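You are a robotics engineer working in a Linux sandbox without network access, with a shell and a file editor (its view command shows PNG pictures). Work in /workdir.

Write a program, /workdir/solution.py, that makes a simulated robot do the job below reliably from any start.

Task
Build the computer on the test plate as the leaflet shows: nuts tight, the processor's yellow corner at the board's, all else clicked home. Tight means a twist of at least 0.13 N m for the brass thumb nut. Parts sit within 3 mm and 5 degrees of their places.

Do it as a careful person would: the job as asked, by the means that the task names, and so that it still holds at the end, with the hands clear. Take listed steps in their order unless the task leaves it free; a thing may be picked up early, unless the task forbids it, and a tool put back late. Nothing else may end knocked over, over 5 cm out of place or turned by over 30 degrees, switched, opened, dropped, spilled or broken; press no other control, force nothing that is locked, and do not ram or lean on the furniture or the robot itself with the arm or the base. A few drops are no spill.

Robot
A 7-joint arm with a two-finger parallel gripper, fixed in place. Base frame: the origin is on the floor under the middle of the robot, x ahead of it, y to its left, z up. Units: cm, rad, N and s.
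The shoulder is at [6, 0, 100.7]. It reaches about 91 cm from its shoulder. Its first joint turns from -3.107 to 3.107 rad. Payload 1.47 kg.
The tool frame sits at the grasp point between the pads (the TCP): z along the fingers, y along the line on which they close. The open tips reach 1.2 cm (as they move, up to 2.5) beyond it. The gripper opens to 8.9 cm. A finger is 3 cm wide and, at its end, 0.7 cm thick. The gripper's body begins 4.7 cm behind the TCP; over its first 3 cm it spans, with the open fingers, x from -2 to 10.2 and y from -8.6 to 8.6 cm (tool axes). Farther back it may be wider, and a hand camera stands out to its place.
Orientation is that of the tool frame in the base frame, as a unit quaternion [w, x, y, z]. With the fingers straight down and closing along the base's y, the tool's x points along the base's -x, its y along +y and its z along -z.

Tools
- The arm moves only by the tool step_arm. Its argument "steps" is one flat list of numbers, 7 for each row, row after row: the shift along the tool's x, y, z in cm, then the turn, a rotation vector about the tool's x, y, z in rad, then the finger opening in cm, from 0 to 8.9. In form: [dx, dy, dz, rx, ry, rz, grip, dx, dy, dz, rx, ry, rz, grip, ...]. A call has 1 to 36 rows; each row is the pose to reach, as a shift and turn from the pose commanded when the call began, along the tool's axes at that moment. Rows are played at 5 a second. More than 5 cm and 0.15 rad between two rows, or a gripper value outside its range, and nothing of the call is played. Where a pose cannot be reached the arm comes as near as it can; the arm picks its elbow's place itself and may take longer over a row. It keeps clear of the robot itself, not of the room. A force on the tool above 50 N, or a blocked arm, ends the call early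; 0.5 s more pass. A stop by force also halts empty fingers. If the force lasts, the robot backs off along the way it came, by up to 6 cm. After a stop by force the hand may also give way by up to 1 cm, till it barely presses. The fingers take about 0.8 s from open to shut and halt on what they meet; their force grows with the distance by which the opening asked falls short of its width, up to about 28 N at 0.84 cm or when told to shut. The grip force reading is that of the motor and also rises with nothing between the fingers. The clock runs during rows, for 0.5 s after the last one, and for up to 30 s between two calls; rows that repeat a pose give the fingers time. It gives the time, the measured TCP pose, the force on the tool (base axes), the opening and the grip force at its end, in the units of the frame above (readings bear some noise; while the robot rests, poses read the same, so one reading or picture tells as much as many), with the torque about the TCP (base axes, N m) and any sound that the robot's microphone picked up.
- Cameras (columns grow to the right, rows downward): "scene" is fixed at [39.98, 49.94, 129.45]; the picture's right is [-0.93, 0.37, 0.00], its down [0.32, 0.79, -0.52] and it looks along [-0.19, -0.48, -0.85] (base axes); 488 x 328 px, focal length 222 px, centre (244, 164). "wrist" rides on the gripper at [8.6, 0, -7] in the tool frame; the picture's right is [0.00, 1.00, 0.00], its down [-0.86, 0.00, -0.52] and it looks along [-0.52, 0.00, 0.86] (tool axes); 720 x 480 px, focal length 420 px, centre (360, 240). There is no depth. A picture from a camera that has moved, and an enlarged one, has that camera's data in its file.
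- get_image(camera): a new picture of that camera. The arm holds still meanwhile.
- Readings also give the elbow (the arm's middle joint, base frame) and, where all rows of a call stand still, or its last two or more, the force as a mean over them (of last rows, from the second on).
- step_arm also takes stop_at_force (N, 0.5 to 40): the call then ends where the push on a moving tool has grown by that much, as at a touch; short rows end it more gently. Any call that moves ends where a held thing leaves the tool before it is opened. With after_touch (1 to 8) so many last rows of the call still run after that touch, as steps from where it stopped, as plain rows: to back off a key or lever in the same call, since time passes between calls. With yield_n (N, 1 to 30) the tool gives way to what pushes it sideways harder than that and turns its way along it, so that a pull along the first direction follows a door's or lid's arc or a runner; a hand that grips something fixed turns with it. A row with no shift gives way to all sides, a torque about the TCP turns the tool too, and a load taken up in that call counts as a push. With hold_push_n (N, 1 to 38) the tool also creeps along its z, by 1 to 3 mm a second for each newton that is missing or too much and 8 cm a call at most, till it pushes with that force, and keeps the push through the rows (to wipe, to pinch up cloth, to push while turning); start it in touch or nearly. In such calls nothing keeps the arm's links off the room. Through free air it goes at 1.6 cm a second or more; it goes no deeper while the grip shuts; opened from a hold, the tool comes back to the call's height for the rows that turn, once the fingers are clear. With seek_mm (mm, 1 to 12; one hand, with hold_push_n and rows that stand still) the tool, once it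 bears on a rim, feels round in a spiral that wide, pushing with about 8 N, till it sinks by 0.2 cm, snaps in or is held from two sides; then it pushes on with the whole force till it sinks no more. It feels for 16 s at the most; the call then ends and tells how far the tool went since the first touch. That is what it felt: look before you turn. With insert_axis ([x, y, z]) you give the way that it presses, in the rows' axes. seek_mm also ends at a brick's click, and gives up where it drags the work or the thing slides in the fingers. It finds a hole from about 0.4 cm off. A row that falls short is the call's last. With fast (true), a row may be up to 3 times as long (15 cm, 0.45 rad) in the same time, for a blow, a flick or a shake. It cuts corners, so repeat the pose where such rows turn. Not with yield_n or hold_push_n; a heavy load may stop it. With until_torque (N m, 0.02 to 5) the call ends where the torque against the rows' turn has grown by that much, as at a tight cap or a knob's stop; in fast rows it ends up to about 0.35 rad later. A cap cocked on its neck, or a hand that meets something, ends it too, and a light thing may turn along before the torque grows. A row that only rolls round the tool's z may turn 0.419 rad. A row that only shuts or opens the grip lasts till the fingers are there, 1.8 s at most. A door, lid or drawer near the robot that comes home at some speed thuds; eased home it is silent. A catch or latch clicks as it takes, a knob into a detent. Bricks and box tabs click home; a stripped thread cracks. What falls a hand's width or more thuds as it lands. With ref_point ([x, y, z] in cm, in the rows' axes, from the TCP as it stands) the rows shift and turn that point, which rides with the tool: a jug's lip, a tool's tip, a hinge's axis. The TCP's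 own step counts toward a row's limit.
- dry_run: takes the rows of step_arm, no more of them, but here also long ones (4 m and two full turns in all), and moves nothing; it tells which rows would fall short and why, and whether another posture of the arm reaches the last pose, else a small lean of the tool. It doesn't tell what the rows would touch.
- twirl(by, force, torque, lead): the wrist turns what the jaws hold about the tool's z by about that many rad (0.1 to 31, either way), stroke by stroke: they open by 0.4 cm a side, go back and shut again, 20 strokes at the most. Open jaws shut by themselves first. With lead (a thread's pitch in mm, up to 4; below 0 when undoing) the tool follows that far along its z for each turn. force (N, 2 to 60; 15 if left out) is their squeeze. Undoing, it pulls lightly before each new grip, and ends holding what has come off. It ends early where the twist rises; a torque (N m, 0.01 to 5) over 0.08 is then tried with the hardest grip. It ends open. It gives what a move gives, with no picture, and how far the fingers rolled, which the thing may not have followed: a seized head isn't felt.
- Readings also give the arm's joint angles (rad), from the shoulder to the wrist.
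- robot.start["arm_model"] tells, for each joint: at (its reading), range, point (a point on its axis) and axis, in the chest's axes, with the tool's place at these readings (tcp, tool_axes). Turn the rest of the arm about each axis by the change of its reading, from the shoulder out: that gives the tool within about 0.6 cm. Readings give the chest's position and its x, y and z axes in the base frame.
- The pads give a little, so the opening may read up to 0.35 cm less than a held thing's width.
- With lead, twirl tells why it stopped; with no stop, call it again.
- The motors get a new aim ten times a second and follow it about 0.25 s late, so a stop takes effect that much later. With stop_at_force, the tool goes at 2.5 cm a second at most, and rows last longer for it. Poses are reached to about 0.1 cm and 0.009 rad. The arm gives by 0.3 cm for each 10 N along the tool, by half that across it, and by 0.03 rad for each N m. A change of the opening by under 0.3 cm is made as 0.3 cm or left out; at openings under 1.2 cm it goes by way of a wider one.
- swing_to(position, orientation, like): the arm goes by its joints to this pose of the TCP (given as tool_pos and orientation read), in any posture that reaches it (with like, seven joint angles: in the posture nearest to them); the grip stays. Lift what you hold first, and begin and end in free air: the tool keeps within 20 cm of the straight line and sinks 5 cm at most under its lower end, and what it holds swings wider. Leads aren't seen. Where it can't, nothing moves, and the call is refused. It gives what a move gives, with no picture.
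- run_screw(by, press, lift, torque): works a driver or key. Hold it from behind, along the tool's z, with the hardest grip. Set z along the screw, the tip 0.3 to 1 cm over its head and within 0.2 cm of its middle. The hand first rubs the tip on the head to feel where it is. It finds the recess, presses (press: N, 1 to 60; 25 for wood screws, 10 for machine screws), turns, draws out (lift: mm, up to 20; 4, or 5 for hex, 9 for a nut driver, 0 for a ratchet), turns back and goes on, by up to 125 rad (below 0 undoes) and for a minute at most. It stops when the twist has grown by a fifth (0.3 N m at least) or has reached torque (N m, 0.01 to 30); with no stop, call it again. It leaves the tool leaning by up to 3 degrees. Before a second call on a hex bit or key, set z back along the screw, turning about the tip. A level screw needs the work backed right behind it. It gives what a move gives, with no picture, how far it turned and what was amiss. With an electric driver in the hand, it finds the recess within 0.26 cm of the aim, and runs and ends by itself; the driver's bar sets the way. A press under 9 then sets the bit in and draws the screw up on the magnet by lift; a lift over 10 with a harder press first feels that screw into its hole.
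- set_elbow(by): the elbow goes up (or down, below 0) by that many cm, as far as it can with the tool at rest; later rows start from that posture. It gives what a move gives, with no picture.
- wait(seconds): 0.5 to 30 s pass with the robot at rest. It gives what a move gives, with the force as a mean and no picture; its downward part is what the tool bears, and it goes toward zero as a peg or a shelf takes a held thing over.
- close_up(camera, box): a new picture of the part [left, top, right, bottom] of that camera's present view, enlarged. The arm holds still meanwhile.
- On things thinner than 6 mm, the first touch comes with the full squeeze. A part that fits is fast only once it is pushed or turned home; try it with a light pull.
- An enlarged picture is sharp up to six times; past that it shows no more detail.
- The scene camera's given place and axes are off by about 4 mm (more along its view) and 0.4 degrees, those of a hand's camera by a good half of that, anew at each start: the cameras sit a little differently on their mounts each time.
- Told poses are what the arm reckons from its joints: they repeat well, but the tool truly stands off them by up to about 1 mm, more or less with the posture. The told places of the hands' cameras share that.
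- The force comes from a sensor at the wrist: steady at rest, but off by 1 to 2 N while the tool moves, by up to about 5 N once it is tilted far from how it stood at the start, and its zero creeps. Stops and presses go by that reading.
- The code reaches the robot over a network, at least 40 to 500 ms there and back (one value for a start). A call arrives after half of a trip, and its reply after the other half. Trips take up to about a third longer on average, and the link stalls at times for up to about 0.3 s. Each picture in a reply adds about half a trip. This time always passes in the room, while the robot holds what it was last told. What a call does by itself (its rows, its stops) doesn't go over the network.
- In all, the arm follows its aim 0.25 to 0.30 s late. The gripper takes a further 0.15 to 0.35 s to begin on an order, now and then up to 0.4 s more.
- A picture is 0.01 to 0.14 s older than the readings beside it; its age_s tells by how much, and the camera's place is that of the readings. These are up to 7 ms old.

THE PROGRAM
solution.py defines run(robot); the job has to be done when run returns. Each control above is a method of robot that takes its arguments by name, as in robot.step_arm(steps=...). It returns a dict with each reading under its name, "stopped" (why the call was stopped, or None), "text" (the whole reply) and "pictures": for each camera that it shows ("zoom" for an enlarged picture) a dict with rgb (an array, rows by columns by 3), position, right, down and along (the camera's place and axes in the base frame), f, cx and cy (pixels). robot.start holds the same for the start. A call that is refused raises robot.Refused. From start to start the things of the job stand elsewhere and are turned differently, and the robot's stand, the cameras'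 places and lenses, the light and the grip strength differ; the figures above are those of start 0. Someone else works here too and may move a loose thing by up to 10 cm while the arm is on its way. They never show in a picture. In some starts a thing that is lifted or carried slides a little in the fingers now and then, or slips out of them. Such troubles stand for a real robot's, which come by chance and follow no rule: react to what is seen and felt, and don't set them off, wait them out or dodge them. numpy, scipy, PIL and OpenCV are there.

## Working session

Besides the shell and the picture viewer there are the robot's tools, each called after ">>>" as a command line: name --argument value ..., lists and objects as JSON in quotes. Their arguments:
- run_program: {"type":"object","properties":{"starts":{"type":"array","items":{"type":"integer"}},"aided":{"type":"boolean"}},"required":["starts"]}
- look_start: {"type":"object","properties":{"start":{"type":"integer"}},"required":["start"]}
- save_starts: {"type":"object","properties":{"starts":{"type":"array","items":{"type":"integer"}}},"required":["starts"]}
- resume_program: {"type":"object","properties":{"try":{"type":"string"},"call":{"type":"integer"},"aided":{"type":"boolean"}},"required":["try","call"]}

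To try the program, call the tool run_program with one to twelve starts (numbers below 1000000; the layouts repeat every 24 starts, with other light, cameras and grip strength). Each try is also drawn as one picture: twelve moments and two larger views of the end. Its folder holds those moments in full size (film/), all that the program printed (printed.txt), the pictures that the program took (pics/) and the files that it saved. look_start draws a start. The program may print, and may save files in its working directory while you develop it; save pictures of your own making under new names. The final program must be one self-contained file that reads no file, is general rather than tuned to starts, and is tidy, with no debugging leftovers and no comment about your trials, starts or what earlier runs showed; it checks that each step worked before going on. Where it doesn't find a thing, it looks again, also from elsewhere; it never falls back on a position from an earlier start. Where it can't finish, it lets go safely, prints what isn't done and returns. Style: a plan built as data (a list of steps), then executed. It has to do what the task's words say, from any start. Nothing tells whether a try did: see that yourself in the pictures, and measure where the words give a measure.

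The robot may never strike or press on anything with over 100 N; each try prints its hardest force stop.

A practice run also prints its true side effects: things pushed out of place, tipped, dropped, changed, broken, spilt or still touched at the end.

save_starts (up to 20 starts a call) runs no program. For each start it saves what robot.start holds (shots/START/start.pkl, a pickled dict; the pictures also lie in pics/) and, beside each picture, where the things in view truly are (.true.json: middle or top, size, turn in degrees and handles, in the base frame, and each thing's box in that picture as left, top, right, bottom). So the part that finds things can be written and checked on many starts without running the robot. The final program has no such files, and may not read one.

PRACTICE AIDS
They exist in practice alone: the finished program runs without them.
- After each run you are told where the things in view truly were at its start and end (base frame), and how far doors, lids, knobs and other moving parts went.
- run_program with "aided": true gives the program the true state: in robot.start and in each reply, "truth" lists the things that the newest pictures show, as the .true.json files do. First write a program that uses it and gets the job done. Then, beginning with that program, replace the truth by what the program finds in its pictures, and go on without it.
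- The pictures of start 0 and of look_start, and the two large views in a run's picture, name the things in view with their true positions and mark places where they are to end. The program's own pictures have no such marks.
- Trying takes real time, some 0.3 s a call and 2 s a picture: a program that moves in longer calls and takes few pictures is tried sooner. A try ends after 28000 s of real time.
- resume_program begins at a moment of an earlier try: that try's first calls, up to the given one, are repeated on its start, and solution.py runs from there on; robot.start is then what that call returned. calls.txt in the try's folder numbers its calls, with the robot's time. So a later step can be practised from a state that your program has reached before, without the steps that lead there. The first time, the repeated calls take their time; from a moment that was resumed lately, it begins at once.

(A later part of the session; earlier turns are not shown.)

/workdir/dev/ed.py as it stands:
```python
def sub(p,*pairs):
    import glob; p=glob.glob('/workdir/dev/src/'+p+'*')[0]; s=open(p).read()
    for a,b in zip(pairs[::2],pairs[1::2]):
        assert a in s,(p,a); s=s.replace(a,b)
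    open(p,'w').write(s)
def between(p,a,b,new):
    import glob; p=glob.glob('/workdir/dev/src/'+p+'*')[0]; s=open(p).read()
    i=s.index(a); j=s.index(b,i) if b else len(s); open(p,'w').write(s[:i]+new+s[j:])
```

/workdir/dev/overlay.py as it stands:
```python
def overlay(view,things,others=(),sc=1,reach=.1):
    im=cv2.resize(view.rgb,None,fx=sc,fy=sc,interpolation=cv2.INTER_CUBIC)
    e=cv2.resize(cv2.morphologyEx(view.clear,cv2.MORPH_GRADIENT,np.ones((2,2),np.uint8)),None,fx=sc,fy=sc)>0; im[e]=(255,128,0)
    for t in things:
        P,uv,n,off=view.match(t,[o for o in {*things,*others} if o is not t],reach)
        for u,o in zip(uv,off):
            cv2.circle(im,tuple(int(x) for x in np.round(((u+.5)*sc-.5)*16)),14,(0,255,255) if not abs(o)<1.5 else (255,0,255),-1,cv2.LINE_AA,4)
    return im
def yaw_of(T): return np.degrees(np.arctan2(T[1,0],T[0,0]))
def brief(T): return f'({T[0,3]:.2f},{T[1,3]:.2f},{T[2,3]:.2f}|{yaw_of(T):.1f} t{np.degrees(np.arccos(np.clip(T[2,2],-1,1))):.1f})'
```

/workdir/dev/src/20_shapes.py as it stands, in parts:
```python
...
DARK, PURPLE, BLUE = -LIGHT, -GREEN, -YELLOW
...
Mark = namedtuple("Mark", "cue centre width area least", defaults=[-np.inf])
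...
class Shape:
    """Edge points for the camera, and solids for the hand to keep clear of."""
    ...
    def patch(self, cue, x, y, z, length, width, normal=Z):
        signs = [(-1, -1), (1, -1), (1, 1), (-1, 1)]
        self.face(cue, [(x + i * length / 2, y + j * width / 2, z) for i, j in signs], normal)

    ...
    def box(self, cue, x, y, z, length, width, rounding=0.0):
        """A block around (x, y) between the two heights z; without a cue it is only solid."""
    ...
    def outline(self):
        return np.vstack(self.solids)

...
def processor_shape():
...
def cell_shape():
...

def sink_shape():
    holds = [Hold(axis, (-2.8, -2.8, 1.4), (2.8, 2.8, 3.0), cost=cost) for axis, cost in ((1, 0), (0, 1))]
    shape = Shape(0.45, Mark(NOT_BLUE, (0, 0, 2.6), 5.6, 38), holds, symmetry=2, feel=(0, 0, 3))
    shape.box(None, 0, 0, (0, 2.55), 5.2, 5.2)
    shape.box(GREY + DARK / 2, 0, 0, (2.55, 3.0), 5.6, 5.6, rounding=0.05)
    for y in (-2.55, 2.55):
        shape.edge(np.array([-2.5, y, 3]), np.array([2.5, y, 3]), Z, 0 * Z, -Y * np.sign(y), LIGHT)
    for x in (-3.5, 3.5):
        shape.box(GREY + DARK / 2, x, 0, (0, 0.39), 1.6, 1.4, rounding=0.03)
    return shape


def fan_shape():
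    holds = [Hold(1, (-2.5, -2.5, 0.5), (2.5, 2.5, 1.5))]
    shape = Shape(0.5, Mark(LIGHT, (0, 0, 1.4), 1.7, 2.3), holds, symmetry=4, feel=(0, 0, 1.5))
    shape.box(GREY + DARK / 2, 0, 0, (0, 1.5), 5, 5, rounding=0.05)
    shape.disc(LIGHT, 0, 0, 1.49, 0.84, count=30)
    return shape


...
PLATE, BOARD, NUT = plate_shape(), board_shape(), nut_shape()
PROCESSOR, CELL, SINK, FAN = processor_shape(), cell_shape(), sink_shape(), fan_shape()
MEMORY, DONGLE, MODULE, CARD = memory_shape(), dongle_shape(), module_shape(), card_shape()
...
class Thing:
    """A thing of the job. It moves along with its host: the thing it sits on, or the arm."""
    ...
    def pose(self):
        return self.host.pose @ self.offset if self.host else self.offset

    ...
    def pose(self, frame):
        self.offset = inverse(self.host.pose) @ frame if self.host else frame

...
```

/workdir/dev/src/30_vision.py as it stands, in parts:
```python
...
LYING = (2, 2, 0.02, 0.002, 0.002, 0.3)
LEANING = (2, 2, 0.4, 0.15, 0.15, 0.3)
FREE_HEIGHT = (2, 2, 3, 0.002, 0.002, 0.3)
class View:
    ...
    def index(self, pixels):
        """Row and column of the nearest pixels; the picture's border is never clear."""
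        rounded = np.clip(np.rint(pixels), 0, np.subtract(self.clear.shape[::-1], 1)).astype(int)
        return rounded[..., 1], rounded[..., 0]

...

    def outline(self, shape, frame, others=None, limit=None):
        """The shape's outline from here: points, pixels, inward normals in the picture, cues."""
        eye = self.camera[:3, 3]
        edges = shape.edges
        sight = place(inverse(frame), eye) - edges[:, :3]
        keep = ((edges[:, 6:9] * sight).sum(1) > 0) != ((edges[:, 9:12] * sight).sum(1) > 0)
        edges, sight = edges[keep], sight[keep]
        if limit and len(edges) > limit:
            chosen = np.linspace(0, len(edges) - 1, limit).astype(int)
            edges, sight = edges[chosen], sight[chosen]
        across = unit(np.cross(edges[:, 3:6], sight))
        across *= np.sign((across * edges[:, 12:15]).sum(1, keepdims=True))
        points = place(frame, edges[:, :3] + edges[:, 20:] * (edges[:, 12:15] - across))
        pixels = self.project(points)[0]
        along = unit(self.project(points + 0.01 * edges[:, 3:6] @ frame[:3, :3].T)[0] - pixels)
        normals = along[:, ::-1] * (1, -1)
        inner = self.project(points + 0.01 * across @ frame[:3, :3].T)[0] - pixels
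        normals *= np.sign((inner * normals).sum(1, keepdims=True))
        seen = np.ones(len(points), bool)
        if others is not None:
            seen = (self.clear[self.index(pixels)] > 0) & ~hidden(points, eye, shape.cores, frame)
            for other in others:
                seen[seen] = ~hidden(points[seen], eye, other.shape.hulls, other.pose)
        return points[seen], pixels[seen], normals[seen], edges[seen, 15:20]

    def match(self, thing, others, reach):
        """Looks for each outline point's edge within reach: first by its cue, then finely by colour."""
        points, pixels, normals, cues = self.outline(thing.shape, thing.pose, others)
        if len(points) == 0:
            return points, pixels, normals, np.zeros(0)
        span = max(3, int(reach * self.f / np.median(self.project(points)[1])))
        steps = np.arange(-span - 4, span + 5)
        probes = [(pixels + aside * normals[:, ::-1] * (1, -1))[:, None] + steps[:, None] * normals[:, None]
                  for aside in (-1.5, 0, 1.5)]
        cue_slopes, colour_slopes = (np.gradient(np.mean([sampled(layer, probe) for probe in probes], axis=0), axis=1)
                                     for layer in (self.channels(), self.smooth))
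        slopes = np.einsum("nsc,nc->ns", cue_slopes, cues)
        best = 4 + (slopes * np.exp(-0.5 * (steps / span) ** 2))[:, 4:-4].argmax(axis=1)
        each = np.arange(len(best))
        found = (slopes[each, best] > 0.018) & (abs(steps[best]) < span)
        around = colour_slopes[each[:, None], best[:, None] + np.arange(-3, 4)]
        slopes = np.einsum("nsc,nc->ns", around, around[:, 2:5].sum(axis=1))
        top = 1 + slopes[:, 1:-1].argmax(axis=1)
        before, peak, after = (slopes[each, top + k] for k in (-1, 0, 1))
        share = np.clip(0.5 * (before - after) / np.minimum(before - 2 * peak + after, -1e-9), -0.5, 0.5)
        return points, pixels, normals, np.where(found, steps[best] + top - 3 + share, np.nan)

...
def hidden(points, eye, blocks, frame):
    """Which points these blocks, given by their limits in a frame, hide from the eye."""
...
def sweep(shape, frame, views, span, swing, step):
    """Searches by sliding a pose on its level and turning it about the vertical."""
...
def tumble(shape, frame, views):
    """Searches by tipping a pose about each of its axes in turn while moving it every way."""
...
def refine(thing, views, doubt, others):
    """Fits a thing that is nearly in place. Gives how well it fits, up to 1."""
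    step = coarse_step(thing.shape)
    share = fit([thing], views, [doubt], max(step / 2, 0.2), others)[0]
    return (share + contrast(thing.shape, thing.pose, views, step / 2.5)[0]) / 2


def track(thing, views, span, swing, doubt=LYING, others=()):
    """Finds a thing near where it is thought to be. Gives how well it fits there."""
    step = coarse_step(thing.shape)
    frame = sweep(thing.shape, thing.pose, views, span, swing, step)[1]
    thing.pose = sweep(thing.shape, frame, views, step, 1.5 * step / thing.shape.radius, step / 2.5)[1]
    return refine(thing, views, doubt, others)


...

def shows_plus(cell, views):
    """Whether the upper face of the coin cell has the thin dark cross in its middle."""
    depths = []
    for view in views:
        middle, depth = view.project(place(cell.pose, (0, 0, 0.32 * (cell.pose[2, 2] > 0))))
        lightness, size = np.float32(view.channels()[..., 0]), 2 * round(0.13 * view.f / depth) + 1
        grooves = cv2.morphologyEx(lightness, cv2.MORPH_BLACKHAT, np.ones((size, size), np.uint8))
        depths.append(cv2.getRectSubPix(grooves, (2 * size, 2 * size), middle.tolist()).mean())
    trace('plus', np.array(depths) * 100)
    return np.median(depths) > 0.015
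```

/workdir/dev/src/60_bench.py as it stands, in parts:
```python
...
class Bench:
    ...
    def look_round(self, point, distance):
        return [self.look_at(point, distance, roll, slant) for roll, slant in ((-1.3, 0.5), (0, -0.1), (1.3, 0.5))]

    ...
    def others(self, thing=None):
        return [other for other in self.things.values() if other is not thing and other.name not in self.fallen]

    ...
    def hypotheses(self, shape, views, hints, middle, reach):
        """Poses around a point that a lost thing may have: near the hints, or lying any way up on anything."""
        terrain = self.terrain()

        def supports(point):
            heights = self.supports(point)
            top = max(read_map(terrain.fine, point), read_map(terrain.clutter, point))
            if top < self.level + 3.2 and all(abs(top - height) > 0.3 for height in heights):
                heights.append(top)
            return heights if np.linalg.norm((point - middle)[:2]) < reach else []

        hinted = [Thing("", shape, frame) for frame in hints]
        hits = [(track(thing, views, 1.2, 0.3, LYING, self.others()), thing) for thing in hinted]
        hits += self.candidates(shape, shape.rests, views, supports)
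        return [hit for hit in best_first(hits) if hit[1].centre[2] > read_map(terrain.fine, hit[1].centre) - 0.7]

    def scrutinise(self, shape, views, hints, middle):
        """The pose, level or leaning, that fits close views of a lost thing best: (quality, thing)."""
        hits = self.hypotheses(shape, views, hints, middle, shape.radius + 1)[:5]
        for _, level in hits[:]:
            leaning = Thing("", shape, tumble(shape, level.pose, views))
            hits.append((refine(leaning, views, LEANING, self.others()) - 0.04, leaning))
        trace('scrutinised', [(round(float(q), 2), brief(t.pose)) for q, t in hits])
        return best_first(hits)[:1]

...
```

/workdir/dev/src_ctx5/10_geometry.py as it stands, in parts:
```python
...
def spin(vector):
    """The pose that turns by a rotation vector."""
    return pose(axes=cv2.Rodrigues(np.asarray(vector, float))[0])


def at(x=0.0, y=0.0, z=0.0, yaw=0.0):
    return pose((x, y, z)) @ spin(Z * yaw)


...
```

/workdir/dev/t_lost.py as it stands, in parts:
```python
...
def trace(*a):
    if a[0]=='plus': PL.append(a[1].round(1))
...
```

```bash
cd /workdir/dev; cat src/70_job.py; cat wrap.py; cat build.py
```

```text
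# ------------------------------------------------------------------ the job

# A part, what it goes on, its seat there, how far above the seat it can first touch, and how it is fixed.
Step = namedtuple("Step", "part host seat rim fasten")

HELD = (0.06, 0.03, 0.25, 0.005, 0.015, 0.005)   # doubt about a part in the fingers, in the tool's axes
SAGGING = (0.1, 0.1, 0.25, 0.03, 0.03, 0.01)     # the same for the board, which is held off its middle
THREAD, PITCH, TIGHT = 0.49, 0.07, 0.15          # a nut's travel, its travel per turn, its twist in N m
PUSH = 33                                        # newtons that any part needs at most to click home
TRIES = 6


class Job:
    def __init__(self, robot):
        self.arm = Arm(robot)
        self.bench = Bench(self.arm)
        self.done, self.move, self.failed = [], None, []

    def carry_out(self):
        try:
            if not self.bench.things:
                self.bench.explore()
                keep(self)
            for step in PLAN[len(self.done):]:
                self.attempt(step)
                self.done.append(step.part)
                keep(self)
        except Trouble as trouble:
            trace('GAVE UP', trouble)
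            print(f"Stopped: {trouble}. Not done:", ", ".join(step.part for step in PLAN[len(self.done):]))
        self.bench.look_at(self.bench.things["motherboard"].centre, 32)
        show('end', self.bench.view(), [self.bench.things["motherboard"]])

    def attempt(self, step):
        self.failed = []
        for _ in range(TRIES):
            try:
                if self.advance(step):
                    return
            except Trouble as trouble:
                trace('TROUBLE', step.part, trouble)
                show('trouble', self.bench.view(), [self.bench.things[step.part]])
                self.failed += [self.move.grasp] if self.move else []
                self.back_off()
        raise Trouble(f"the {step.part} could not be fitted")

    def back_off(self):
        """Frees the hand after a mishap: what is still held and comes away stays in the fingers."""
        arm = self.arm
        for part in self.bench.held():
            if abs(arm.gap - self.move.grasp.width) < 0.4 and not arm.probe(1.5 * Z, 8):
                return
            part.put_on(None)
            part.pose = pose((self.bench.level - part.pose[2, 3]) * Z) @ part.pose
            self.bench.fallen.add(part.name)
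        if arm.grip < arm.gap - 0.3:
            arm.set_grip(min(arm.gap + 1, 8.9))
        arm.probe(3 * Z, 8, pace=0.5)

    def advance(self, step):
        """Moves a part to its seat, or to a stop on the way there; tells whether it is fitted."""
        bench = self.bench
        if not bench.held():
            if step.part == "motherboard":
                bench.find(step.host)
            part = bench.find(step.part)
            goal = bench.things[step.host].pose @ step.seat
            self.move = plan_move(part, goal, self.stops(part, goal), bench.terrain(part), self.failed)
            trace('move', to_polar(self.move.source @ self.move.grasp.frame), to_polar(self.move.target @ self.move.grasp.frame), self.move.grasp.width, self.move.final, self.move.stroke)
            self.seat = inverse(bench.things[step.host].pose) @ self.move.target
            self.take(part)
        part, host = bench.things[step.part], bench.things[step.host]
        if self.move.final or part.shape is BOARD:
            self.line_up(part, host, self.seat, step.rim)
            step.fasten(self, part, host, self.seat)
        else:
            self.set_down(part)
        return self.move.final

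    def stops(self, part, goal):
        """Poses in which a part can be left for a while."""
        if part.shape is BOARD:
            return [goal @ at(yaw=np.pi)]
        if part.shape in (MEMORY, DONGLE, CARD, CELL):
            return []
        return [pose(spot) @ at(yaw=yaw) @ part.shape.resting(up)
                for spot in self.bench.free_spots(part.centre) for up in part.shape.rests
                for yaw in np.arange(0, 2 * np.pi / (part.shape.symmetry if up @ Z else 1) - 0.01, np.pi / 6)]

    def take(self, part):
        arm, bench, grasp = self.arm, self.bench, self.move.grasp
        part.pose = self.move.source
        tool = part.pose @ grasp.frame
        if np.ptp(place(part.pose, part.shape.outline)[:, 2]) < 0.5:
            part.pose = pose(Z * bench.feel(place(part.pose, part.shape.feel), 0.5, [pose(axes=tool[:3, :3])])) @ part.pose
        bench.travel(pulled_in(tool @ pose(-5 * Z)), grasp.opened)
        if bench.refit(part, [bench.view()], 0.6, LYING) < SEEN:
            raise Trouble(f"the {part.name} is no longer where it was")
        if part.shape.symmetry == ROUND:
            part.pose = pose(part.pose[:3, 3], self.move.source[:3, :3])
        tool = part.pose @ grasp.frame
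        bench.travel(pose((grasp.depth + 0.4) * Z) @ tool)
        if arm.probe((tool - arm.aim)[:3, 3], 4, pace=0.3):
            trace('early touch', (arm.pose - tool)[:3, 3], arm.force)
            if arm.pose[2, 3] - tool[2, 3] > 0.3 * grasp.depth:
                raise Trouble(f"the fingers met something on their way round the {part.name}")
        arm.set_grip(0)
        trace('grip', arm.gap, grasp.width, (tool - arm.pose)[:3, 3], arm.force)
        if not -0.4 < arm.gap - grasp.width < 0.2:
            raise Trouble(f"the {part.name} is not between the fingers as it should be")
        miss = inverse(arm.pose) @ tool
        part.host, part.offset = arm, pose(miss[:3, 3] * (1, 0, 1)) @ spin(turn_of(miss) * Y) @ inverse(grasp.frame)
        if arm.probe(1.3 * Z, 12, pace=0.3):
            raise Trouble(f"the {part.name} does not come up")

    def find_in_hand(self, part, view, gripped):
        """Sees how far a part has slid down in the fingers since it was gripped."""
        tool, trials = self.arm.pose, []
        for slide in np.arange(0, self.move.grasp.depth, 0.3):
            part.offset = pose(slide * Z) @ gripped
            share = fit([part], [view], [SAGGING if part.shape is BOARD else HELD], 0.3, axes=tool[:3, :3])[0]
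            trials.append((share + contrast(part.shape, part.pose, [view], 0.08)[0] - 0.05 * slide, share, part.offset))
        _, share, part.offset = max(trials, key=lambda trial: trial[0])
        trace('held', part.name, share, place(part.offset, part.shape.mark.centre) - place(gripped, part.shape.mark.centre), turn_of(part.offset @ inverse(gripped)) * 1000, self.arm.gap, np.array([t[0] for t in trials]))
        show('hover', view, [part], list(self.bench.things.values()))

    def line_up(self, part, host, seat, rim):
        """Brings the held part just over its seat, going by pictures that show both."""
        arm, bench, gripped = self.arm, self.bench, part.offset

        def hovering(height):
            return pose((rim + height) * Z) @ host.pose @ seat @ inverse(part.offset)

        bench.travel(pulled_in(hovering(2)))
        view = bench.view()
        if part.shape is not BOARD and not bench.confirm(host, view):
            bench.find(host.name)
            bench.travel(pulled_in(hovering(2)))
            view = bench.view()
        self.find_in_hand(part, view, gripped)
        arm.glide(hovering(0.9))
        view = bench.view()
        self.find_in_hand(part, view, gripped)
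        if part.shape is not BOARD:
            bench.confirm(host, view)
        arm.play(arm.line(hovering(0.3), 0.5), stop_at_force=4)

    def height(self, part, host, seat):
        return (inverse(host.pose @ seat) @ part.pose)[2, 3]

    def lower(self, part, host, seat, force=3):
        """Lowers the held part till it touches; gives how far above its seat that is."""
        touched = self.arm.probe(-(self.height(part, host, seat) + 0.3 + force * GIVE_ALONG) * Z, force, pace=0.1)
        self.arm.rest()
        trace('lowered', touched, (inverse(host.pose @ seat) @ part.pose)[:3, 3], self.arm.force)
        if not touched:
            raise Trouble(f"the {part.name} touched nothing")
        return self.height(part, host, seat)

    def release(self, part, host):
        self.arm.set_grip(self.move.grasp.opened)
        part.put_on(host)
        self.arm.glide(pose((self.move.grasp.depth + 0.6) * Z) @ self.arm.aim, 0.6)

    def set_down(self, part):
        tool = self.move.target @ inverse(part.offset)
        self.bench.travel(pose(0.8 * Z) @ tool)
        self.arm.probe(-1.4 * Z, 3, pace=0.1)
        self.release(part, None)

    def check_seat(self, part, host, seat):
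        """Looks whether the part sits in its place."""
        arm, bench = self.arm, self.bench
        bench.travel(pulled_in(arm.aim @ pose(-4 * Z)), max(arm.grip, 5))
        view = bench.view()
        part.pose = host.pose @ seat
        bench.confirm(host, view)
        quality = bench.refit(part, [view], 0.4, LYING)
        miss = inverse(seat) @ part.offset
        trace('SEATED', part.name, quality, miss[:3, 3], turn_of(miss), arm.snaps)
        part.pose = host.pose @ seat

    def lay_board(self, board, plate, seat):
        if self.lower(board, plate, seat) > 0.25:
            self.lower(board, plate, seat, 8)
        self.release(board, None)
        board.pose = plate.pose @ seat
        views = [self.bench.look_at(board.centre, 30, roll) for roll in (-0.8, 0.8)]
        self.bench.refit(board, views, 1, FREE_HEIGHT)
        self.bench.refit(plate, views, 1)
        miss = inverse(plate.pose @ seat) @ board.pose
        trace('SEATED board', miss[:3, 3], turn_of(miss))
        if np.linalg.norm(miss[:3, 3]) > 0.3:
            raise Trouble("the motherboard is not down on the studs")
        board.pose = pose(-miss[2, 3] * Z) @ board.pose
        if self.move.final:
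            plate.host, plate.offset = board, inverse(seat)

    def lay_in(self, part, host, seat):
        self.lower(part, host, seat)
        self.release(part, host)
        self.check_seat(part, host, seat)

    def press_in(self, part, host, seat):
        self.lower(part, host, seat)
        self.release(part, host)
        self.press(part, host, seat)
        self.check_seat(part, host, seat)

    def bear_down(self, travel):
        """Pushes straight down, allowing for the way the arm gives."""
        arm = self.arm
        axis = arm.pose[:3, 2]
        give = GIVE_ACROSS * Z + (GIVE_ALONG - GIVE_ACROSS) * axis * axis[2]
        arm.probe(-travel * Z - 1.3 * PUSH * give, PUSH, pace=0.12)
        trace('pushed', bool(arm.stopped), arm.force, arm.snaps)
        self.ease_off()

    def ease_off(self):
        arm = self.arm
        arm.rest()
        if np.linalg.norm(arm.force) > 5:
            axis = arm.pose[:3, 2]
            give = GIVE_ACROSS * arm.force + (GIVE_ALONG - GIVE_ACROSS) * axis * (axis @ arm.force)
            arm.glide(pose(0.85 * give) @ arm.aim, 0.3)
            trace('eased', arm.force)

    def seek(self, force):
        self.arm.rest(8, hold_push_n=force, seek_mm=3, insert_axis=(-self.arm.aim[2, :3]).tolist())
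        trace('seek', self.arm.stopped, self.arm.force)
        self.ease_off()

    def press(self, part, host, seat):
        self.bench.come_over(place(host.pose @ seat, part.shape.feel), self.height(part, host, seat) + 0.6)
        self.arm.probe(-2 * Z, 3)
        self.bear_down(0.3)
        self.arm.glide(pose(1.5 * Z) @ self.arm.aim)

    def push_in(self, part, host, seat):
        arm, snaps = self.arm, self.arm.snaps
        self.lower(part, host, seat)
        for _ in range(2):
            if arm.snaps == snaps:
                self.seek(PUSH)
                trace('after seek', (inverse(host.pose @ seat) @ part.pose)[:3, 3], arm.snaps - snaps)
        if arm.snaps == snaps and self.height(part, host, seat) > 0.3:
            raise Trouble(f"the {part.name} did not go in")
        self.release(part, host)
        if arm.snaps == snaps:
            self.press(part, host, seat)
        self.check_seat(part, host, seat)

    def screw_on(self, nut, board, seat):
        arm, move = self.arm, self.move
        self.lower(nut, board, seat)
        self.seek(6)
        trace('after seek', (inverse(board.pose @ seat) @ nut.pose)[:3, 3], arm.force)
        if abs(self.height(nut, board, seat) - THREAD) > 0.28:
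            raise Trouble(f"the {nut.name} did not slip onto its stud")
        start, axis, total, stalls = arm.pose, nut.pose[:3, 3], 0, 0
        while True:
            arm.set_grip(0)
            if stalls:
                angle = self.turn(axis, -0.6, pace=0.08, until_torque=TIGHT)
            else:
                angle = self.turn(axis, -move.stroke, push=0.08 * (total < 7), until_torque=TIGHT)
            stalls, total = (stalls + 1) * ("torque" in (arm.stopped or "")), total - angle
            trace('stroke', angle, total, stalls, arm.force, arm.torque, arm.gap)
            if stalls == (2 if total > 5 * THREAD / PITCH else 4):
                break
            if total > 10 * THREAD / PITCH:
                raise Trouble(f"the {nut.name} turns without getting tight")
            arm.set_grip(move.grasp.opened)
            self.turn(axis, -angle, end=pose(-min(total * PITCH / (2 * np.pi), THREAD) * Z) @ start)
        self.release(nut, board)
        self.check_seat(nut, board, seat)

    def turn(self, axis, angle, pace=0.4, push=0.0, end=None, **options):
        """Turns the hand about an upright axis, following the thread down; gives the angle reached."""
        arm = self.arm
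        start, upright = arm.aim, arm.aim[2, 2] < -0.9995
        angles = angle * spaced(angle, pace if upright else min(pace, 0.14))[1:]
        tools = [pose((min(a, 0) * PITCH / (2 * np.pi) - push) * Z) @ turned(start, a * Z, axis) for a in angles]
        arm.play(tools + [end] * (end is not None), fast=bool(upright), **options)
        return angle / 2 + wrap(np.arctan2(*(arm.pose @ inverse(start))[1::-1, 0]) - angle / 2)


PLAN = [
    Step("motherboard", "test plate", at(z=BOARD_LEVEL), 1.0, Job.lay_board),
    *[Step(name, "motherboard", at(x, y), STUD_TOP - BOARD_LEVEL, Job.screw_on)
      for name, (x, y) in zip(LOOSE_PARTS, STUDS)],
    Step("processor", "motherboard", at(0.5, 2, 0.36), 0.2, Job.lay_in),
    Step("coin cell", "motherboard", at(6, -1.3, 0.4), 0.2, Job.press_in),
    Step("heat sink", "motherboard", at(0.5, 2, 0.8), 0.95, Job.push_in),
    Step("fan", "motherboard", at(0.5, 2, 3.4), 0.45, Job.push_in),
    Step("second memory module", "motherboard", at(0, -4.3, 0.22), 0.95, Job.push_in),
    Step("first memory module", "motherboard", at(0, -6.8, 0.22), 0.95, Job.push_in),
    Step("dongle", "motherboard", at(6.2, 4.8, 0.42), 0.95, Job.push_in),
    Step("power module", "motherboard", at(9.2, 1.5, 0.2), 0.95, Job.push_in),
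    Step("graphics card", "motherboard", at(-7.2, 1.2, 0.22), 0.55, Job.push_in),
]


def run(robot):
    Job(robot).carry_out()

# ================= DEV WRAPPER =================
import pickle, time, traceback
np.set_printoptions(precision=2, suppress=True, linewidth=200)
class Proxy:
    def __init__(s, robot):
        s.r=robot; s.n=CALL0; s.Refused=robot.Refused; s.start=robot.start; s.t=0; s.truth={}; s.last=None; s.pics=0
        if 'tool_pos' not in s.start: s.start=robot.wait(seconds=.5); s.n+=1
    def __getattr__(s, name):
        def call(**kw):
            r=getattr(s.r,name)(**kw); s.n+=1; s.t=r.get('time',s.t); s.last=r
            if name in('get_image','close_up'): s.seen=r.get('truth',[]); s.pics+=1
            else:
                ex=[l[:160] for l in r['text'].split('\n') if l and not l.startswith(('chest','elbow','joint','time','tool_pos','orient','ft_','wrist_','finger_','grasp_','mean'))]
                o={k:v for k,v in kw.items() if k not in('steps','position','orientation','like')}
                CALLS.write(f"{s.n} {s.t} {name} n={len(kw.get('steps',[]))//7} {o} p={r['tool_pos']} F={r.get('mean force',r['ft_force'])} T={r['wrist_torque']} g={r['finger_gap']}/{r['grasp_force']} q={np.array(r['joint angles'])} {ex}\n"); CALLS.flush()
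                if any(('heard' in e or 'short' in e or 'left' in e) for e in ex): trace('   !',[e[:110] for e in ex])
            return r
        return call
def trace(*a):
    LOG.write(f'[{PX.n} {PX.t:.0f}] '+' '.join(f'{x:.3f}' if isinstance(x,(float,np.floating)) else brief(x) if getattr(x,'shape',0)==(4,4) else str(x) for x in a)+'\n'); LOG.flush()
TRUE={'plate':'test plate','board':'motherboard','nut':'thumb nut','processor':'processor','cell':'coin cell','sink':'heat sink','fan':'processor fan','memory':'memory','dongle':'dongle','power':'power module','card':'graphics'}
def truth_of(t):
    k=[v for k,v in TRUE.items() if k in t.name]
    c=place(t.pose,(t.shape.outline.min(0)+t.shape.outline.max(0))/2)
    L=[x for x in getattr(PX,'seen',[]) if k and (x['name'].endswith(k[-1]) or k[-1] in('memory','graphics') and k[-1] in x['name'])]
    if not L: return ''
    x=min(L,key=lambda x:np.linalg.norm(np.array(x['centre'])-c))
    return f" true-est={np.array(x['centre'])-c} yaw={x.get('yaw')} tilt={x.get('tilt')}"
def show(tag,view,things,others=()):
    cv2.imwrite(f'v{PX.n:04d}_{tag}.jpg',overlay(view,things,others)[...,::-1],[cv2.IMWRITE_JPEG_QUALITY,88])
    for t in things: trace('   see',tag,t.name,t.pose,truth_of(t))
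def keep(job):
    S=dict(level=job.bench.level,mount=job.bench.mount,clutter=job.bench.clutter.astype(np.float16),done=job.done,grip=job.arm.grip,
           things=[(t.name,[k for k,v in globals().items() if v is t.shape][0],t.pose,t.host.name if isinstance(t.host,Thing) else None) for t in job.bench.things.values()])
    import gzip; pickle.dump(S,gzip.open(f'state{PX.n:04d}.pkl','wb',1)); trace('STATE',PX.n,len(job.done))
def restore(job,path):
    import gzip; S=pickle.load(gzip.open(path)); b=job.bench; b.level=S['level']; b.mount[:]=S['mount']; b.clutter=S['clutter'].astype(np.float32); job.done=S['done']; job.arm.grip=S['grip']
    for n,sh,p,h in S['things']: b.things[n]=Thing(n,globals()[sh],p)
    for n,sh,p,h in S['things']:
        if h: b.things[n].put_on(b.things[h])
real_run=globals().get('run')
def run(robot):
    global PX,LOG,CALLS
    LOG=open('log.txt','w'); CALLS=open('mycalls.txt','w'); PX=Proxy(robot); t0=time.process_time()
    try: main(PX)
    except Exception: trace(traceback.format_exc()); print(traceback.format_exc()[-700:])
    import resource; trace('END cpu',time.process_time()-t0,'pics',PX.pics,'MB',resource.getrusage(0).ru_maxrss//1024); print('end',PX.t)
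def main(robot): real_run(robot)
"""build.py final | dev [extra.py] [resume=RUN:CALL]"""
import sys,glob,re
src=''.join(open(f).read() for f in sorted(glob.glob('/workdir/dev/src/*.py')))
if sys.argv[1]=='final':
    out=''.join(l for l in src.splitlines(True) if not re.match(r'\s*(trace|show|keep)\(',l))
else:
    out=src+open('/workdir/dev/overlay.py').read()+'CALL0=0\n'+open('/workdir/dev/wrap.py').read()
    for a in sys.argv[2:]:
        if a.startswith('resume='):
            run,call=a[7:].split(':'); d=f'/workdir/runs/{run}'
            out+=f'CALL0={call}\nSTATE="{d}/state{int(call):04d}.pkl"\ndef main(robot):\n    job=Job(robot); restore(job,STATE); job.carry_out()\n'
        else: out+=open('/workdir/dev/'+a).read()
compile(out,'s','exec'); open('/workdir/solution.py','w').write(out); print(len(out.splitlines()),'lines')
```

```bash
cd /workdir/dev; cat lost.sh; cat t_lost.py; cat dropcrop.py; cat t_bench.py; cat ed.py; cat lib.py | head -60; ls
```

```text
python3 t_lost.py nut cell processor dongle > /tmp/o1 2>&1 & python3 t_lost.py memory card power sink fan > /tmp/o2 2>&1; wait; if grep -q Traceback /tmp/o1 /tmp/o2; then tail -n 8 /tmp/o1 /tmp/o2; else sort -k4,4 -k3,3 /tmp/o1 /tmp/o2; fi
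from dropcrop import *
def brief(T): return f'({T[0,3]:.1f},{T[1,3]:.1f},{T[2,3]:.1f}|{yaw_of(T):.0f} t{np.degrees(np.arccos(np.clip(T[2,2],-1,1))):.0f})'
PL=[]
def trace(*a):
    if a[0]=='plus': PL.append(a[1].round(1))
import lib; lib.trace=trace
ims=[]
for run,ss in (('025',(4,9,11,12,18)),('026',(0,10,3))):
  for s in ss:
    r=f'/workdir/runs/{run}_start{s}'
    for rec in json.load(open(r+'/drops.json')):
        name=rec['name']
        if not any(k in name for k in sys.argv[1:]): continue
        V,t,S=case(s,name,run); b=bench_of(S); th=b.things[name]; b.fallen[name]=[th.pose]
        for n in b.things:
            if n not in('parts holder','test plate','motherboard',name) and n in [x['name'] for x in json.load(open(r+'/drops.json'))] and not ('nut' in n or 'memory' in n and 'memory' in name): b.fallen[n]=[]
        t0=time.time(); c=np.array(t['centre'])
        H=b.scrutinise(th.shape,V,[th.pose],c)
        if not H: print(run,s,name,'NONE'); continue
        q,g=H[0]; PL.clear()
        if th.shape is CELL: shows_plus(g,V)
        e=place(g.pose,(g.shape.outline.min(0)+g.shape.outline.max(0))/2)-c
        print(run,s,name[:12].ljust(12),'q %.2f'%q,'err',e.round(2),'tilt %.0f/%d'%(np.degrees(np.arccos(np.clip(g.pose[2,2],-1,1))),t['tilt']),'yaw %.0f/%.0f'%(yaw_of(g.pose),t['yaw']),'%.0fs'%(time.time()-t0),PL or '',flush=True)
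from lib import *
from drops import *
import gzip
from PIL import Image
KEY={'coin cell':'coin cell','processor':'processor','dongle':'purple licence dongle','first memory module':'red memory module','second memory module':'red memory module','graphics card':'blue graphics card','first nut':'brass thumb nut','second nut':'brass thumb nut','third nut':'brass thumb nut','power module':'yellow power module','heat sink':'heat sink','fan':'processor fan'}
def load_pic(f):
    p=json.load(open(f[:-4]+'.json')); p['rgb']=np.array(Image.open(f).convert('RGB')); return p
def state(r,k=0): return pickle.load(gzip.open(sorted(glob.glob(r+'/state*.pkl'))[k]))
def case(s,name,run='025'):
    r=f'/workdir/runs/{run}_start{s}'; S=state(r); pm=picmap(r)
    rec=[x for x in json.load(open(r+'/drops.json')) if x['name']==name][0]
    V=[View(load_pic(pm[p['n']]),p['tcp'],p['gap'],S['mount']) for p in rec['pics']]
    p0=[p for n,sh,p,h in S['things'] if n==name][0]
    T=[t for p in rec['pics'] for t in p['truth'] if t['name']==KEY[name]]
    t=min(T,key=lambda t:np.linalg.norm(np.array(t['centre'])-p0[:3,3]))
    return V,t,S
def crop(v,c,half,S):
    u,d=v.project(np.array(c,float)); w=half*v.f/d; k=S/(2*w)
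    M=np.array([[k,0,S/2-k*u[0]],[0,k,S/2-k*u[1]]]); return cv2.warpAffine(v.rgb,M,(S,S),flags=cv2.INTER_CUBIC)
if __name__=='__main__':
    rows=[]
    for k in (0,1,2):
        rows.append(np.hstack([crop(case(s,'coin cell')[0][k],case(s,'coin cell')[1]['centre'],2.2,200) for s in (4,9,11,12,18)]+[crop(case(s,'processor')[0][k],case(s,'processor')[1]['centre'],3,200) for s in (12,)]))
    rows.append(np.hstack([crop(case(s,n)[0][2],case(s,n)[1]['centre'],h,400) for s,n,h in ((18,'graphics card',7),(11,'second memory module',7.5),(9,'dongle',3))]))
    Image.fromarray((255*(np.vstack(rows)/255)**.75).astype(np.uint8)).save('/workdir/view/a.png')
    print(case(18,'graphics card')[1]); print(case(18,'coin cell')[1])
def runview(r,n,mount=None):
    r='/workdir/runs/'+r if '/' not in r else r
    L=[l for l in open(r+'/mycalls.txt') if int(l.split()[0])<n][-1]
    tcp=eval(L.split(' p=')[1].split(']')[0]+']'); gap=float(L.split(' g=')[1].split('/')[0])
    return View(load_pic(picmap(r)[n]),tcp,gap,state(r)['mount'] if mount is None else mount)
def bench_of(S):
    b=Bench(object()); b.level=S['level']; b.mount[:]=S['mount']; b.clutter=S['clutter'].astype(np.float32)
    for n,sh,p,h in S['things']: b.things[n]=Thing(n,globals()[sh],p)
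    return b
def out(ims,cols,gamma=.8):
    while len(ims)%cols: ims.append(ims[0]*0)
    Image.fromarray((255*(np.vstack([np.hstack(ims[k:k+cols]) for k in range(0,len(ims),cols)])/255)**gamma).astype(np.uint8)).save('/workdir/view/a.png')
from lib import *
M=pickle.load(open('mounts.pkl','rb')); ims=[]
for s in [int(a) for a in sys.argv[1:]] or SETS:
    L=data(s); V=[V0(d["pic"],M[s]) for d in L if d['tag']=='survey']; C=[V0(d["pic"],M[s]) for d in L if d['tag']=='calib']; T=truths(L)
    B=Bench(object()); o=f'{s}'
    def get(name,shape,views,tn,n=1):
        global o
        t0=time.time(); H=B.candidates(shape,views); o+=f' | {name} {time.time()-t0:.0f}s'
        for k,(q,t) in enumerate(H[:n+1]):
            c=place(t.pose,(shape.outline.min(0)+shape.outline.max(0))/2)
            if k>=n-1: o+=f" {q:.2f}"+(f"/{min([np.linalg.norm((np.array(x['centre'])-c)) for x in T if x['name']==tn]):.1f}" if tn else '')
            if k<n: t.name=name+(str(k) if n>1 else ''); B.things[t.name]=t
    get('parts holder',STOCKED_HOLDER,V,None); get('test plate',PLATE,V,'test plate'); get('motherboard',BOARD,V,'motherboard')
    h=B.things['parts holder']; h.shape=HOLDER
    for name,(shape,pocket) in POCKETS.items(): B.things[name]=Thing(name,shape,h.pose@pocket,h)
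    t0=time.time(); B.map_clutter(V); o+=f' map {time.time()-t0:.1f}s'
    get('nut',NUT,V+C,'brass thumb nut',4); get('sink',SINK,V+C,'heat sink'); get('fan',FAN,V+C,'processor fan'); get('module',MODULE,V+C,'yellow power module')
    B.map_clutter(V); print(o,flush=True)
    te=B.terrain(); im=np.dstack([np.clip(B.clutter*12+(B.clutter>0)*60,0,255),np.clip((te.fine-74)*40+(te.fine>74.1)*60,0,255),B.ground*90]).astype(np.uint8)
    for p in B.free_spots(B.things['module'].centre): cv2.circle(im,tuple(int(x) for x in cells(p)),15,(255,255,255),-1)
    ims.append(cv2.resize(im.transpose(1,0,2)[::-1,::-1],None,fx=.24,fy=.24,interpolation=cv2.INTER_AREA))
save('a',ims[:9],3)
import resource; print('rss MB',resource.getrusage(resource.RUSAGE_SELF).ru_maxrss/1024)
def sub(p,*pairs):
    import glob; p=glob.glob('/workdir/dev/src/'+p+'*')[0]; s=open(p).read()
    for a,b in zip(pairs[::2],pairs[1::2]):
        assert a in s,(p,a); s=s.replace(a,b)
    open(p,'w').write(s)
def between(p,a,b,new):
    import glob; p=glob.glob('/workdir/dev/src/'+p+'*')[0]; s=open(p).read()
    i=s.index(a); j=s.index(b,i) if b else len(s); open(p,'w').write(s[:i]+new+s[j:])
"""loads src/*.py into one namespace for offline tests"""
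import glob,sys,time
from data import *
for f in sorted(glob.glob('/workdir/dev/'+__import__('os').environ.get('SRC','src')+'/*.py')): exec(compile(open(f).read(),f,'exec'))
def trace(*a,**k): pass
def show(*a,**k): pass
exec(open('/workdir/dev/overlay.py').read())
def V0(p,m,gap=0):
    ax=np.array([p['right'],p['down'],p['along']]).T
    return View(p,np.array(p['position'])-ax@CAMERA[:3,:3].T@CAMERA[:3,3],gap,m)
ba1.py
base0.py
board007.pkl
build.py
data.py
dropcrop.py
dropmont.py
drops.py
e1.py
e2.py
e3.py
e4.py
e5.py
ed.py
eng0.py
fitboard.py
fitboard2.py
fitholder.py
fitsmall.py
hov.py
kin0.py
lib.py
lost.sh
mont.py
mount10.pkl
mounts.pkl
overlay.py
p0.py
p1.py
p2.py
p3.py
p4.py
resid.py
s1.py
src
src_ctx5
t_a.py
t_bench.py
t_cal.py
t_close.py
t_detect.py
t_grasps.py
t_lost.py
t_refit.py
tools.py
vm.py
wrap.py
x1.py
x2.py
x3.py
x4.py
x5.py
```

```bash
cd /workdir/dev; cat > e6.py <<'EOF'
from ed import *
sub('30','''        seen = np.ones(len(points), bool)
        if others is not None:
            seen = (self.clear[self.index(pixels)] > 0) & ~hidden(points, eye, shape.cores, frame)
            for other in others:
                seen[seen] = ~hidden(points[seen], eye, other.shape.hulls, other.pose)
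''','''        seen = ~hidden(points, eye, shape.cores, frame)
        for other in others:
            seen[seen] = ~hidden(points[seen], eye, other.shape.hulls, other.pose)
''','def outline(self, shape, frame, others=None, limit=None):','def outline(self, shape, frame, others=(), limit=None):',
'''        points, pixels, normals, cues = self.outline(thing.shape, thing.pose, others)
        if len(points) == 0:''','''        outline = self.outline(thing.shape, thing.pose, others)
        points, pixels, normals, cues = (column[self.clear[self.index(outline[1])] > 0] for column in outline)
        if len(points) == 0:''')
between('30','def shows_plus',None,'''def shows_plus(cell, views):
    """Whether the upper face of the coin cell has the plus sign."""
    flipped = cell.pose[2, 2] < 0
    face = cell.pose @ (spin(X * np.pi) if flipped else at(z=0.32))
    score = sweep(PLUS, face, views, 0.16, np.pi, 0.04)[0]
    trace('plus', np.array([score * 100]))
    return score > 0.15
''')
sub('20','''def sink_shape():''','''def plus_shape():
    shape = Shape(0.1, Mark(DARK, (0, 0, 0), 0.65, 0.1), symmetry=4)
    shape.box(None, 0, 0, (-0.1, -0.01), 0.65, 0.65)
    shape.patch(DARK, 0, 0, 0, 0.65, 0.09)
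    shape.patch(DARK, 0, 0, 0, 0.09, 0.65)
    return shape


def sink_shape():''','PROCESSOR, CELL, SINK, FAN = processor_shape(), cell_shape(), sink_shape(), fan_shape()',
'PROCESSOR, CELL, PLUS, SINK, FAN = processor_shape(), cell_shape(), plus_shape(), sink_shape(), fan_shape()')
sub('60','((-1.3, 0.5), (0, -0.1), (1.3, 0.5))','((-1.05, 0.5), (0, -0.35), (1.05, 0.5))',
'''        hits = [(track(thing, views, 1.2, 0.3, LYING, self.others()), thing) for thing in hinted]''',
'''        hits = [(track(thing, views, 1.2, 0.3, LYING, self.others()) + 0.02, thing) for thing in hinted]''',
'''        for _, level in hits[:]:
            leaning = Thing("", shape, tumble(shape, level.pose, views))
            hits.append((refine(leaning, views, LEANING, self.others()) - 0.04, leaning))
''','''        for _, level in hits[:]:
            raised, leaning = Thing("", shape, level.pose), Thing("", shape, tumble(shape, level.pose, views))
            hits += [(refine(raised, views, FREE_HEIGHT, self.others()) - 0.02, raised),
                     (refine(leaning, views, LEANING, self.others()) - 0.06, leaning)]
''')
EOF
python3 e6.py; time sh lost.sh
```

```text
025 12 fan          q 0.91 err [-0.04  0.08  0.02] tilt 0/0 yaw 43/43 2s 
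025 18 fan          q 0.96 err [ 0.02 -0.    0.07] tilt 0/0 yaw -0/90 1s 
025 4 fan          q 0.85 err [ 0.01 -0.07 -0.11] tilt 0/0 yaw 8/8 1s 
025 9 fan          q 0.95 err [-0.06  0.01  0.07] tilt 0/0 yaw 42/132 1s 
025 11 dongle       q 0.95 err [ 0.01  0.08 -0.04] tilt 0/0 yaw -88/-88 4s 
025 12 dongle       q 0.95 err [-0.07  0.03 -0.07] tilt 0/0 yaw -86/-85 4s 
025 18 dongle       q 0.91 err [-0.05 -0.06 -0.79] tilt 0/0 yaw -81/-84 4s 
025 4 dongle       q 0.89 err [-0.06  0.02 -0.19] tilt 0/0 yaw -91/-93 4s 
025 9 dongle       q 0.87 err [-0.08  0.1   0.03] tilt 98/90 yaw -33/-19 3s 
026 10 dongle       q 0.90 err [-0.09 -0.04 -0.2 ] tilt 90/96 yaw 42/85 5s 
026 3 dongle       q 0.86 err [-0.04  0.02  0.02] tilt 0/0 yaw -90/-91 7s 
025 11 processor    q 0.94 err [-0.    0.04 -0.01] tilt 0/0 yaw -85/-85 2s 
025 12 processor    q 0.78 err [-0.15  0.07 -0.05] tilt 0/0 yaw -85/-85 2s 
025 4 processor    q 0.80 err [-0.06 -0.08  0.18] tilt 0/0 yaw -91/-91 3s 
025 9 processor    q 0.75 err [-0.06  0.02  0.34] tilt 0/0 yaw -89/-89 2s 
026 0 processor    q 0.77 err [ 0.   -0.03  0.06] tilt 0/0 yaw -89/-90 3s 
026 3 processor    q 0.97 err [-0.01  0.01  0.07] tilt 0/0 yaw -89/-89 3s 
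025 11 graphics car q 0.72 err [ 0.07  0.09 -0.05] tilt 90/96 yaw -6/-9 3s 
025 12 graphics car q 0.73 err [-0.03  0.    0.11] tilt 90/81 yaw 154/-176 4s 
025 18 graphics car q 0.78 err [0.13 0.   0.52] tilt 90/76 yaw -152/-174 4s 
025 4 graphics car q 0.65 err [-0.33 -0.24 -0.14] tilt 90/90 yaw 129/-108 3s 
025 9 graphics car q 0.82 err [0.02 0.02 0.41] tilt 96/105 yaw -3/-9 3s 
026 0 graphics car q 0.80 err [ 0.09 -0.04  0.22] tilt 80/76 yaw 174/176 6s 
026 10 graphics car q 0.75 err [-0.09 -0.02  0.01] tilt 0/1 yaw 175/175 1s 
025 11 coin cell    q 0.94 err [ 0.09  0.08 -0.09] tilt 0/180 yaw -0/93 1s [array([13.])]
025 12 coin cell    q 0.68 err [ 0.11 -0.19 -0.41] tilt 58/138 yaw -116/121 0s [array([-1.3])]
025 18 coin cell    q 0.99 err [ 0.06 -0.02 -0.03] tilt 0/180 yaw 0/20 1s [array([9.4])]
025 4 coin cell    q 0.42 err [-0.07  0.26  0.09] tilt 58/52 yaw -71/-87 1s [array([17.4])]
025 9 coin cell    q 0.36 err [0.04 0.3  0.28] tilt 0/129 yaw -89/49 0s [array([4.8])]
026 0 coin cell    q 0.99 err [-0.01 -0.    0.  ] tilt 0/0 yaw -94/-94 1s [array([30.6])]
026 10 coin cell    q 0.96 err [-0.04  0.   -0.01] tilt 0/0 yaw -95/-93 1s [array([23.7])]
025 11 second memor q 0.97 err [-1.07  0.03  0.98] tilt 90/98 yaw 91/-90 3s 
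025 12 second memor q 0.93 err [-0.1   0.04 -0.06] tilt 0/0 yaw -86/-86 8s 
025 18 second memor q 0.94 err [-0.03 -0.01  0.01] tilt 0/0 yaw -84/-84 7s 
025 4 second memor q 0.98 err [-0.74 -0.02 -0.16] tilt 90/78 yaw 85/-95 5s 
025 9 second memor q 0.89 err [-0.07  0.    0.02] tilt 0/0 yaw -89/-89 5s 
025 11 first memory q 0.68 err [-0.67  0.04 -0.62] tilt 42/125 yaw -90/-90 4s 
025 12 first memory q 0.97 err [-0.05  0.06  0.05] tilt 0/5 yaw -90/-90 8s 
025 18 first memory q 0.91 err [ 0.05 -0.04 -0.06] tilt 0/3 yaw -87/-87 9s 
025 4 first memory q 0.97 err [ 0.01 -0.08 -0.37] tilt 90/78 yaw -95/-95 5s 
025 9 first memory q 0.87 err [-0.03  0.03  0.03] tilt 0/5 yaw -89/-89 6s 
025 11 power module q 0.81 err [ 0.05  0.11 -0.17] tilt 90/90 yaw -77/61 4s 
025 12 power module q 0.81 err [-0.07 -0.08  0.07] tilt 88/90 yaw -1/-29 4s 
025 18 power module q 0.05 err [ 0.44  2.75 -1.12] tilt 88/180 yaw -152/70 1s 
025 4 power module q 0.79 err [ 0.03 -0.04 -0.16] tilt 89/90 yaw -106/-170 4s 
025 9 power module q 0.80 err [-0.01 -0.02  0.08] tilt 91/90 yaw -21/-17 3s 
025 11 first nut    q 0.69 err [ 0.01  0.03 -0.04] tilt 90/90 yaw 55/145 1s 
025 12 first nut    q 0.97 err [-0.08  0.02 -0.01] tilt 0/0 yaw 3/94 2s 
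025 18 first nut    q 0.97 err [ 0.02 -0.    0.07] tilt 0/0 yaw -2/-93 2s 
025 4 first nut    q 0.93 err [0.06 0.07 0.16] tilt 0/0 yaw 5/-55 2s 
025 11 second nut   q 0.74 err [ 0.03  0.06 -0.03] tilt 90/90 yaw -31/56 1s 
025 18 second nut   q 0.97 err [ 0.04 -0.    0.05] tilt 0/0 yaw -12/156 2s 
025 9 second nut   q 0.71 err [-0.06 -0.01  0.03] tilt 90/90 yaw 139/51 1s 
025 11 third nut    q 0.99 err [0.01 0.09 0.  ] tilt 0/0 yaw 1/-175 2s 
025 12 third nut    q 0.96 err [-0.12  0.02  0.  ] tilt 0/0 yaw 3/-174 2s 
025 18 third nut    q 0.96 err [0.03 0.01 0.07] tilt 0/0 yaw 11/-110 2s 
025 4 third nut    q 0.70 err [-0.01 -0.05 -0.17] tilt 90/90 yaw -37/20 1s 
025 9 third nut    q 0.93 err [-0.07  0.03  0.08] tilt 0/0 yaw 1/-163 2s 
025 11 heat sink    q 0.80 err [ 0.08  0.02 -0.05] tilt 0/0 yaw 5/-175 1s 
025 18 heat sink    q 0.84 err [ 0.01 -0.05  0.  ] tilt 0/0 yaw 83/-97 1s 
025 4 heat sink    q 0.86 err [-0.03 -0.08 -0.19] tilt 0/0 yaw -0/180 1s 
025 9 heat sink    q 0.73 err [-0.12  0.07  0.  ] tilt 0/0 yaw 79/80 1s 
real	1m50.722s
user	3m2.738s
sys	0m1.565s
```

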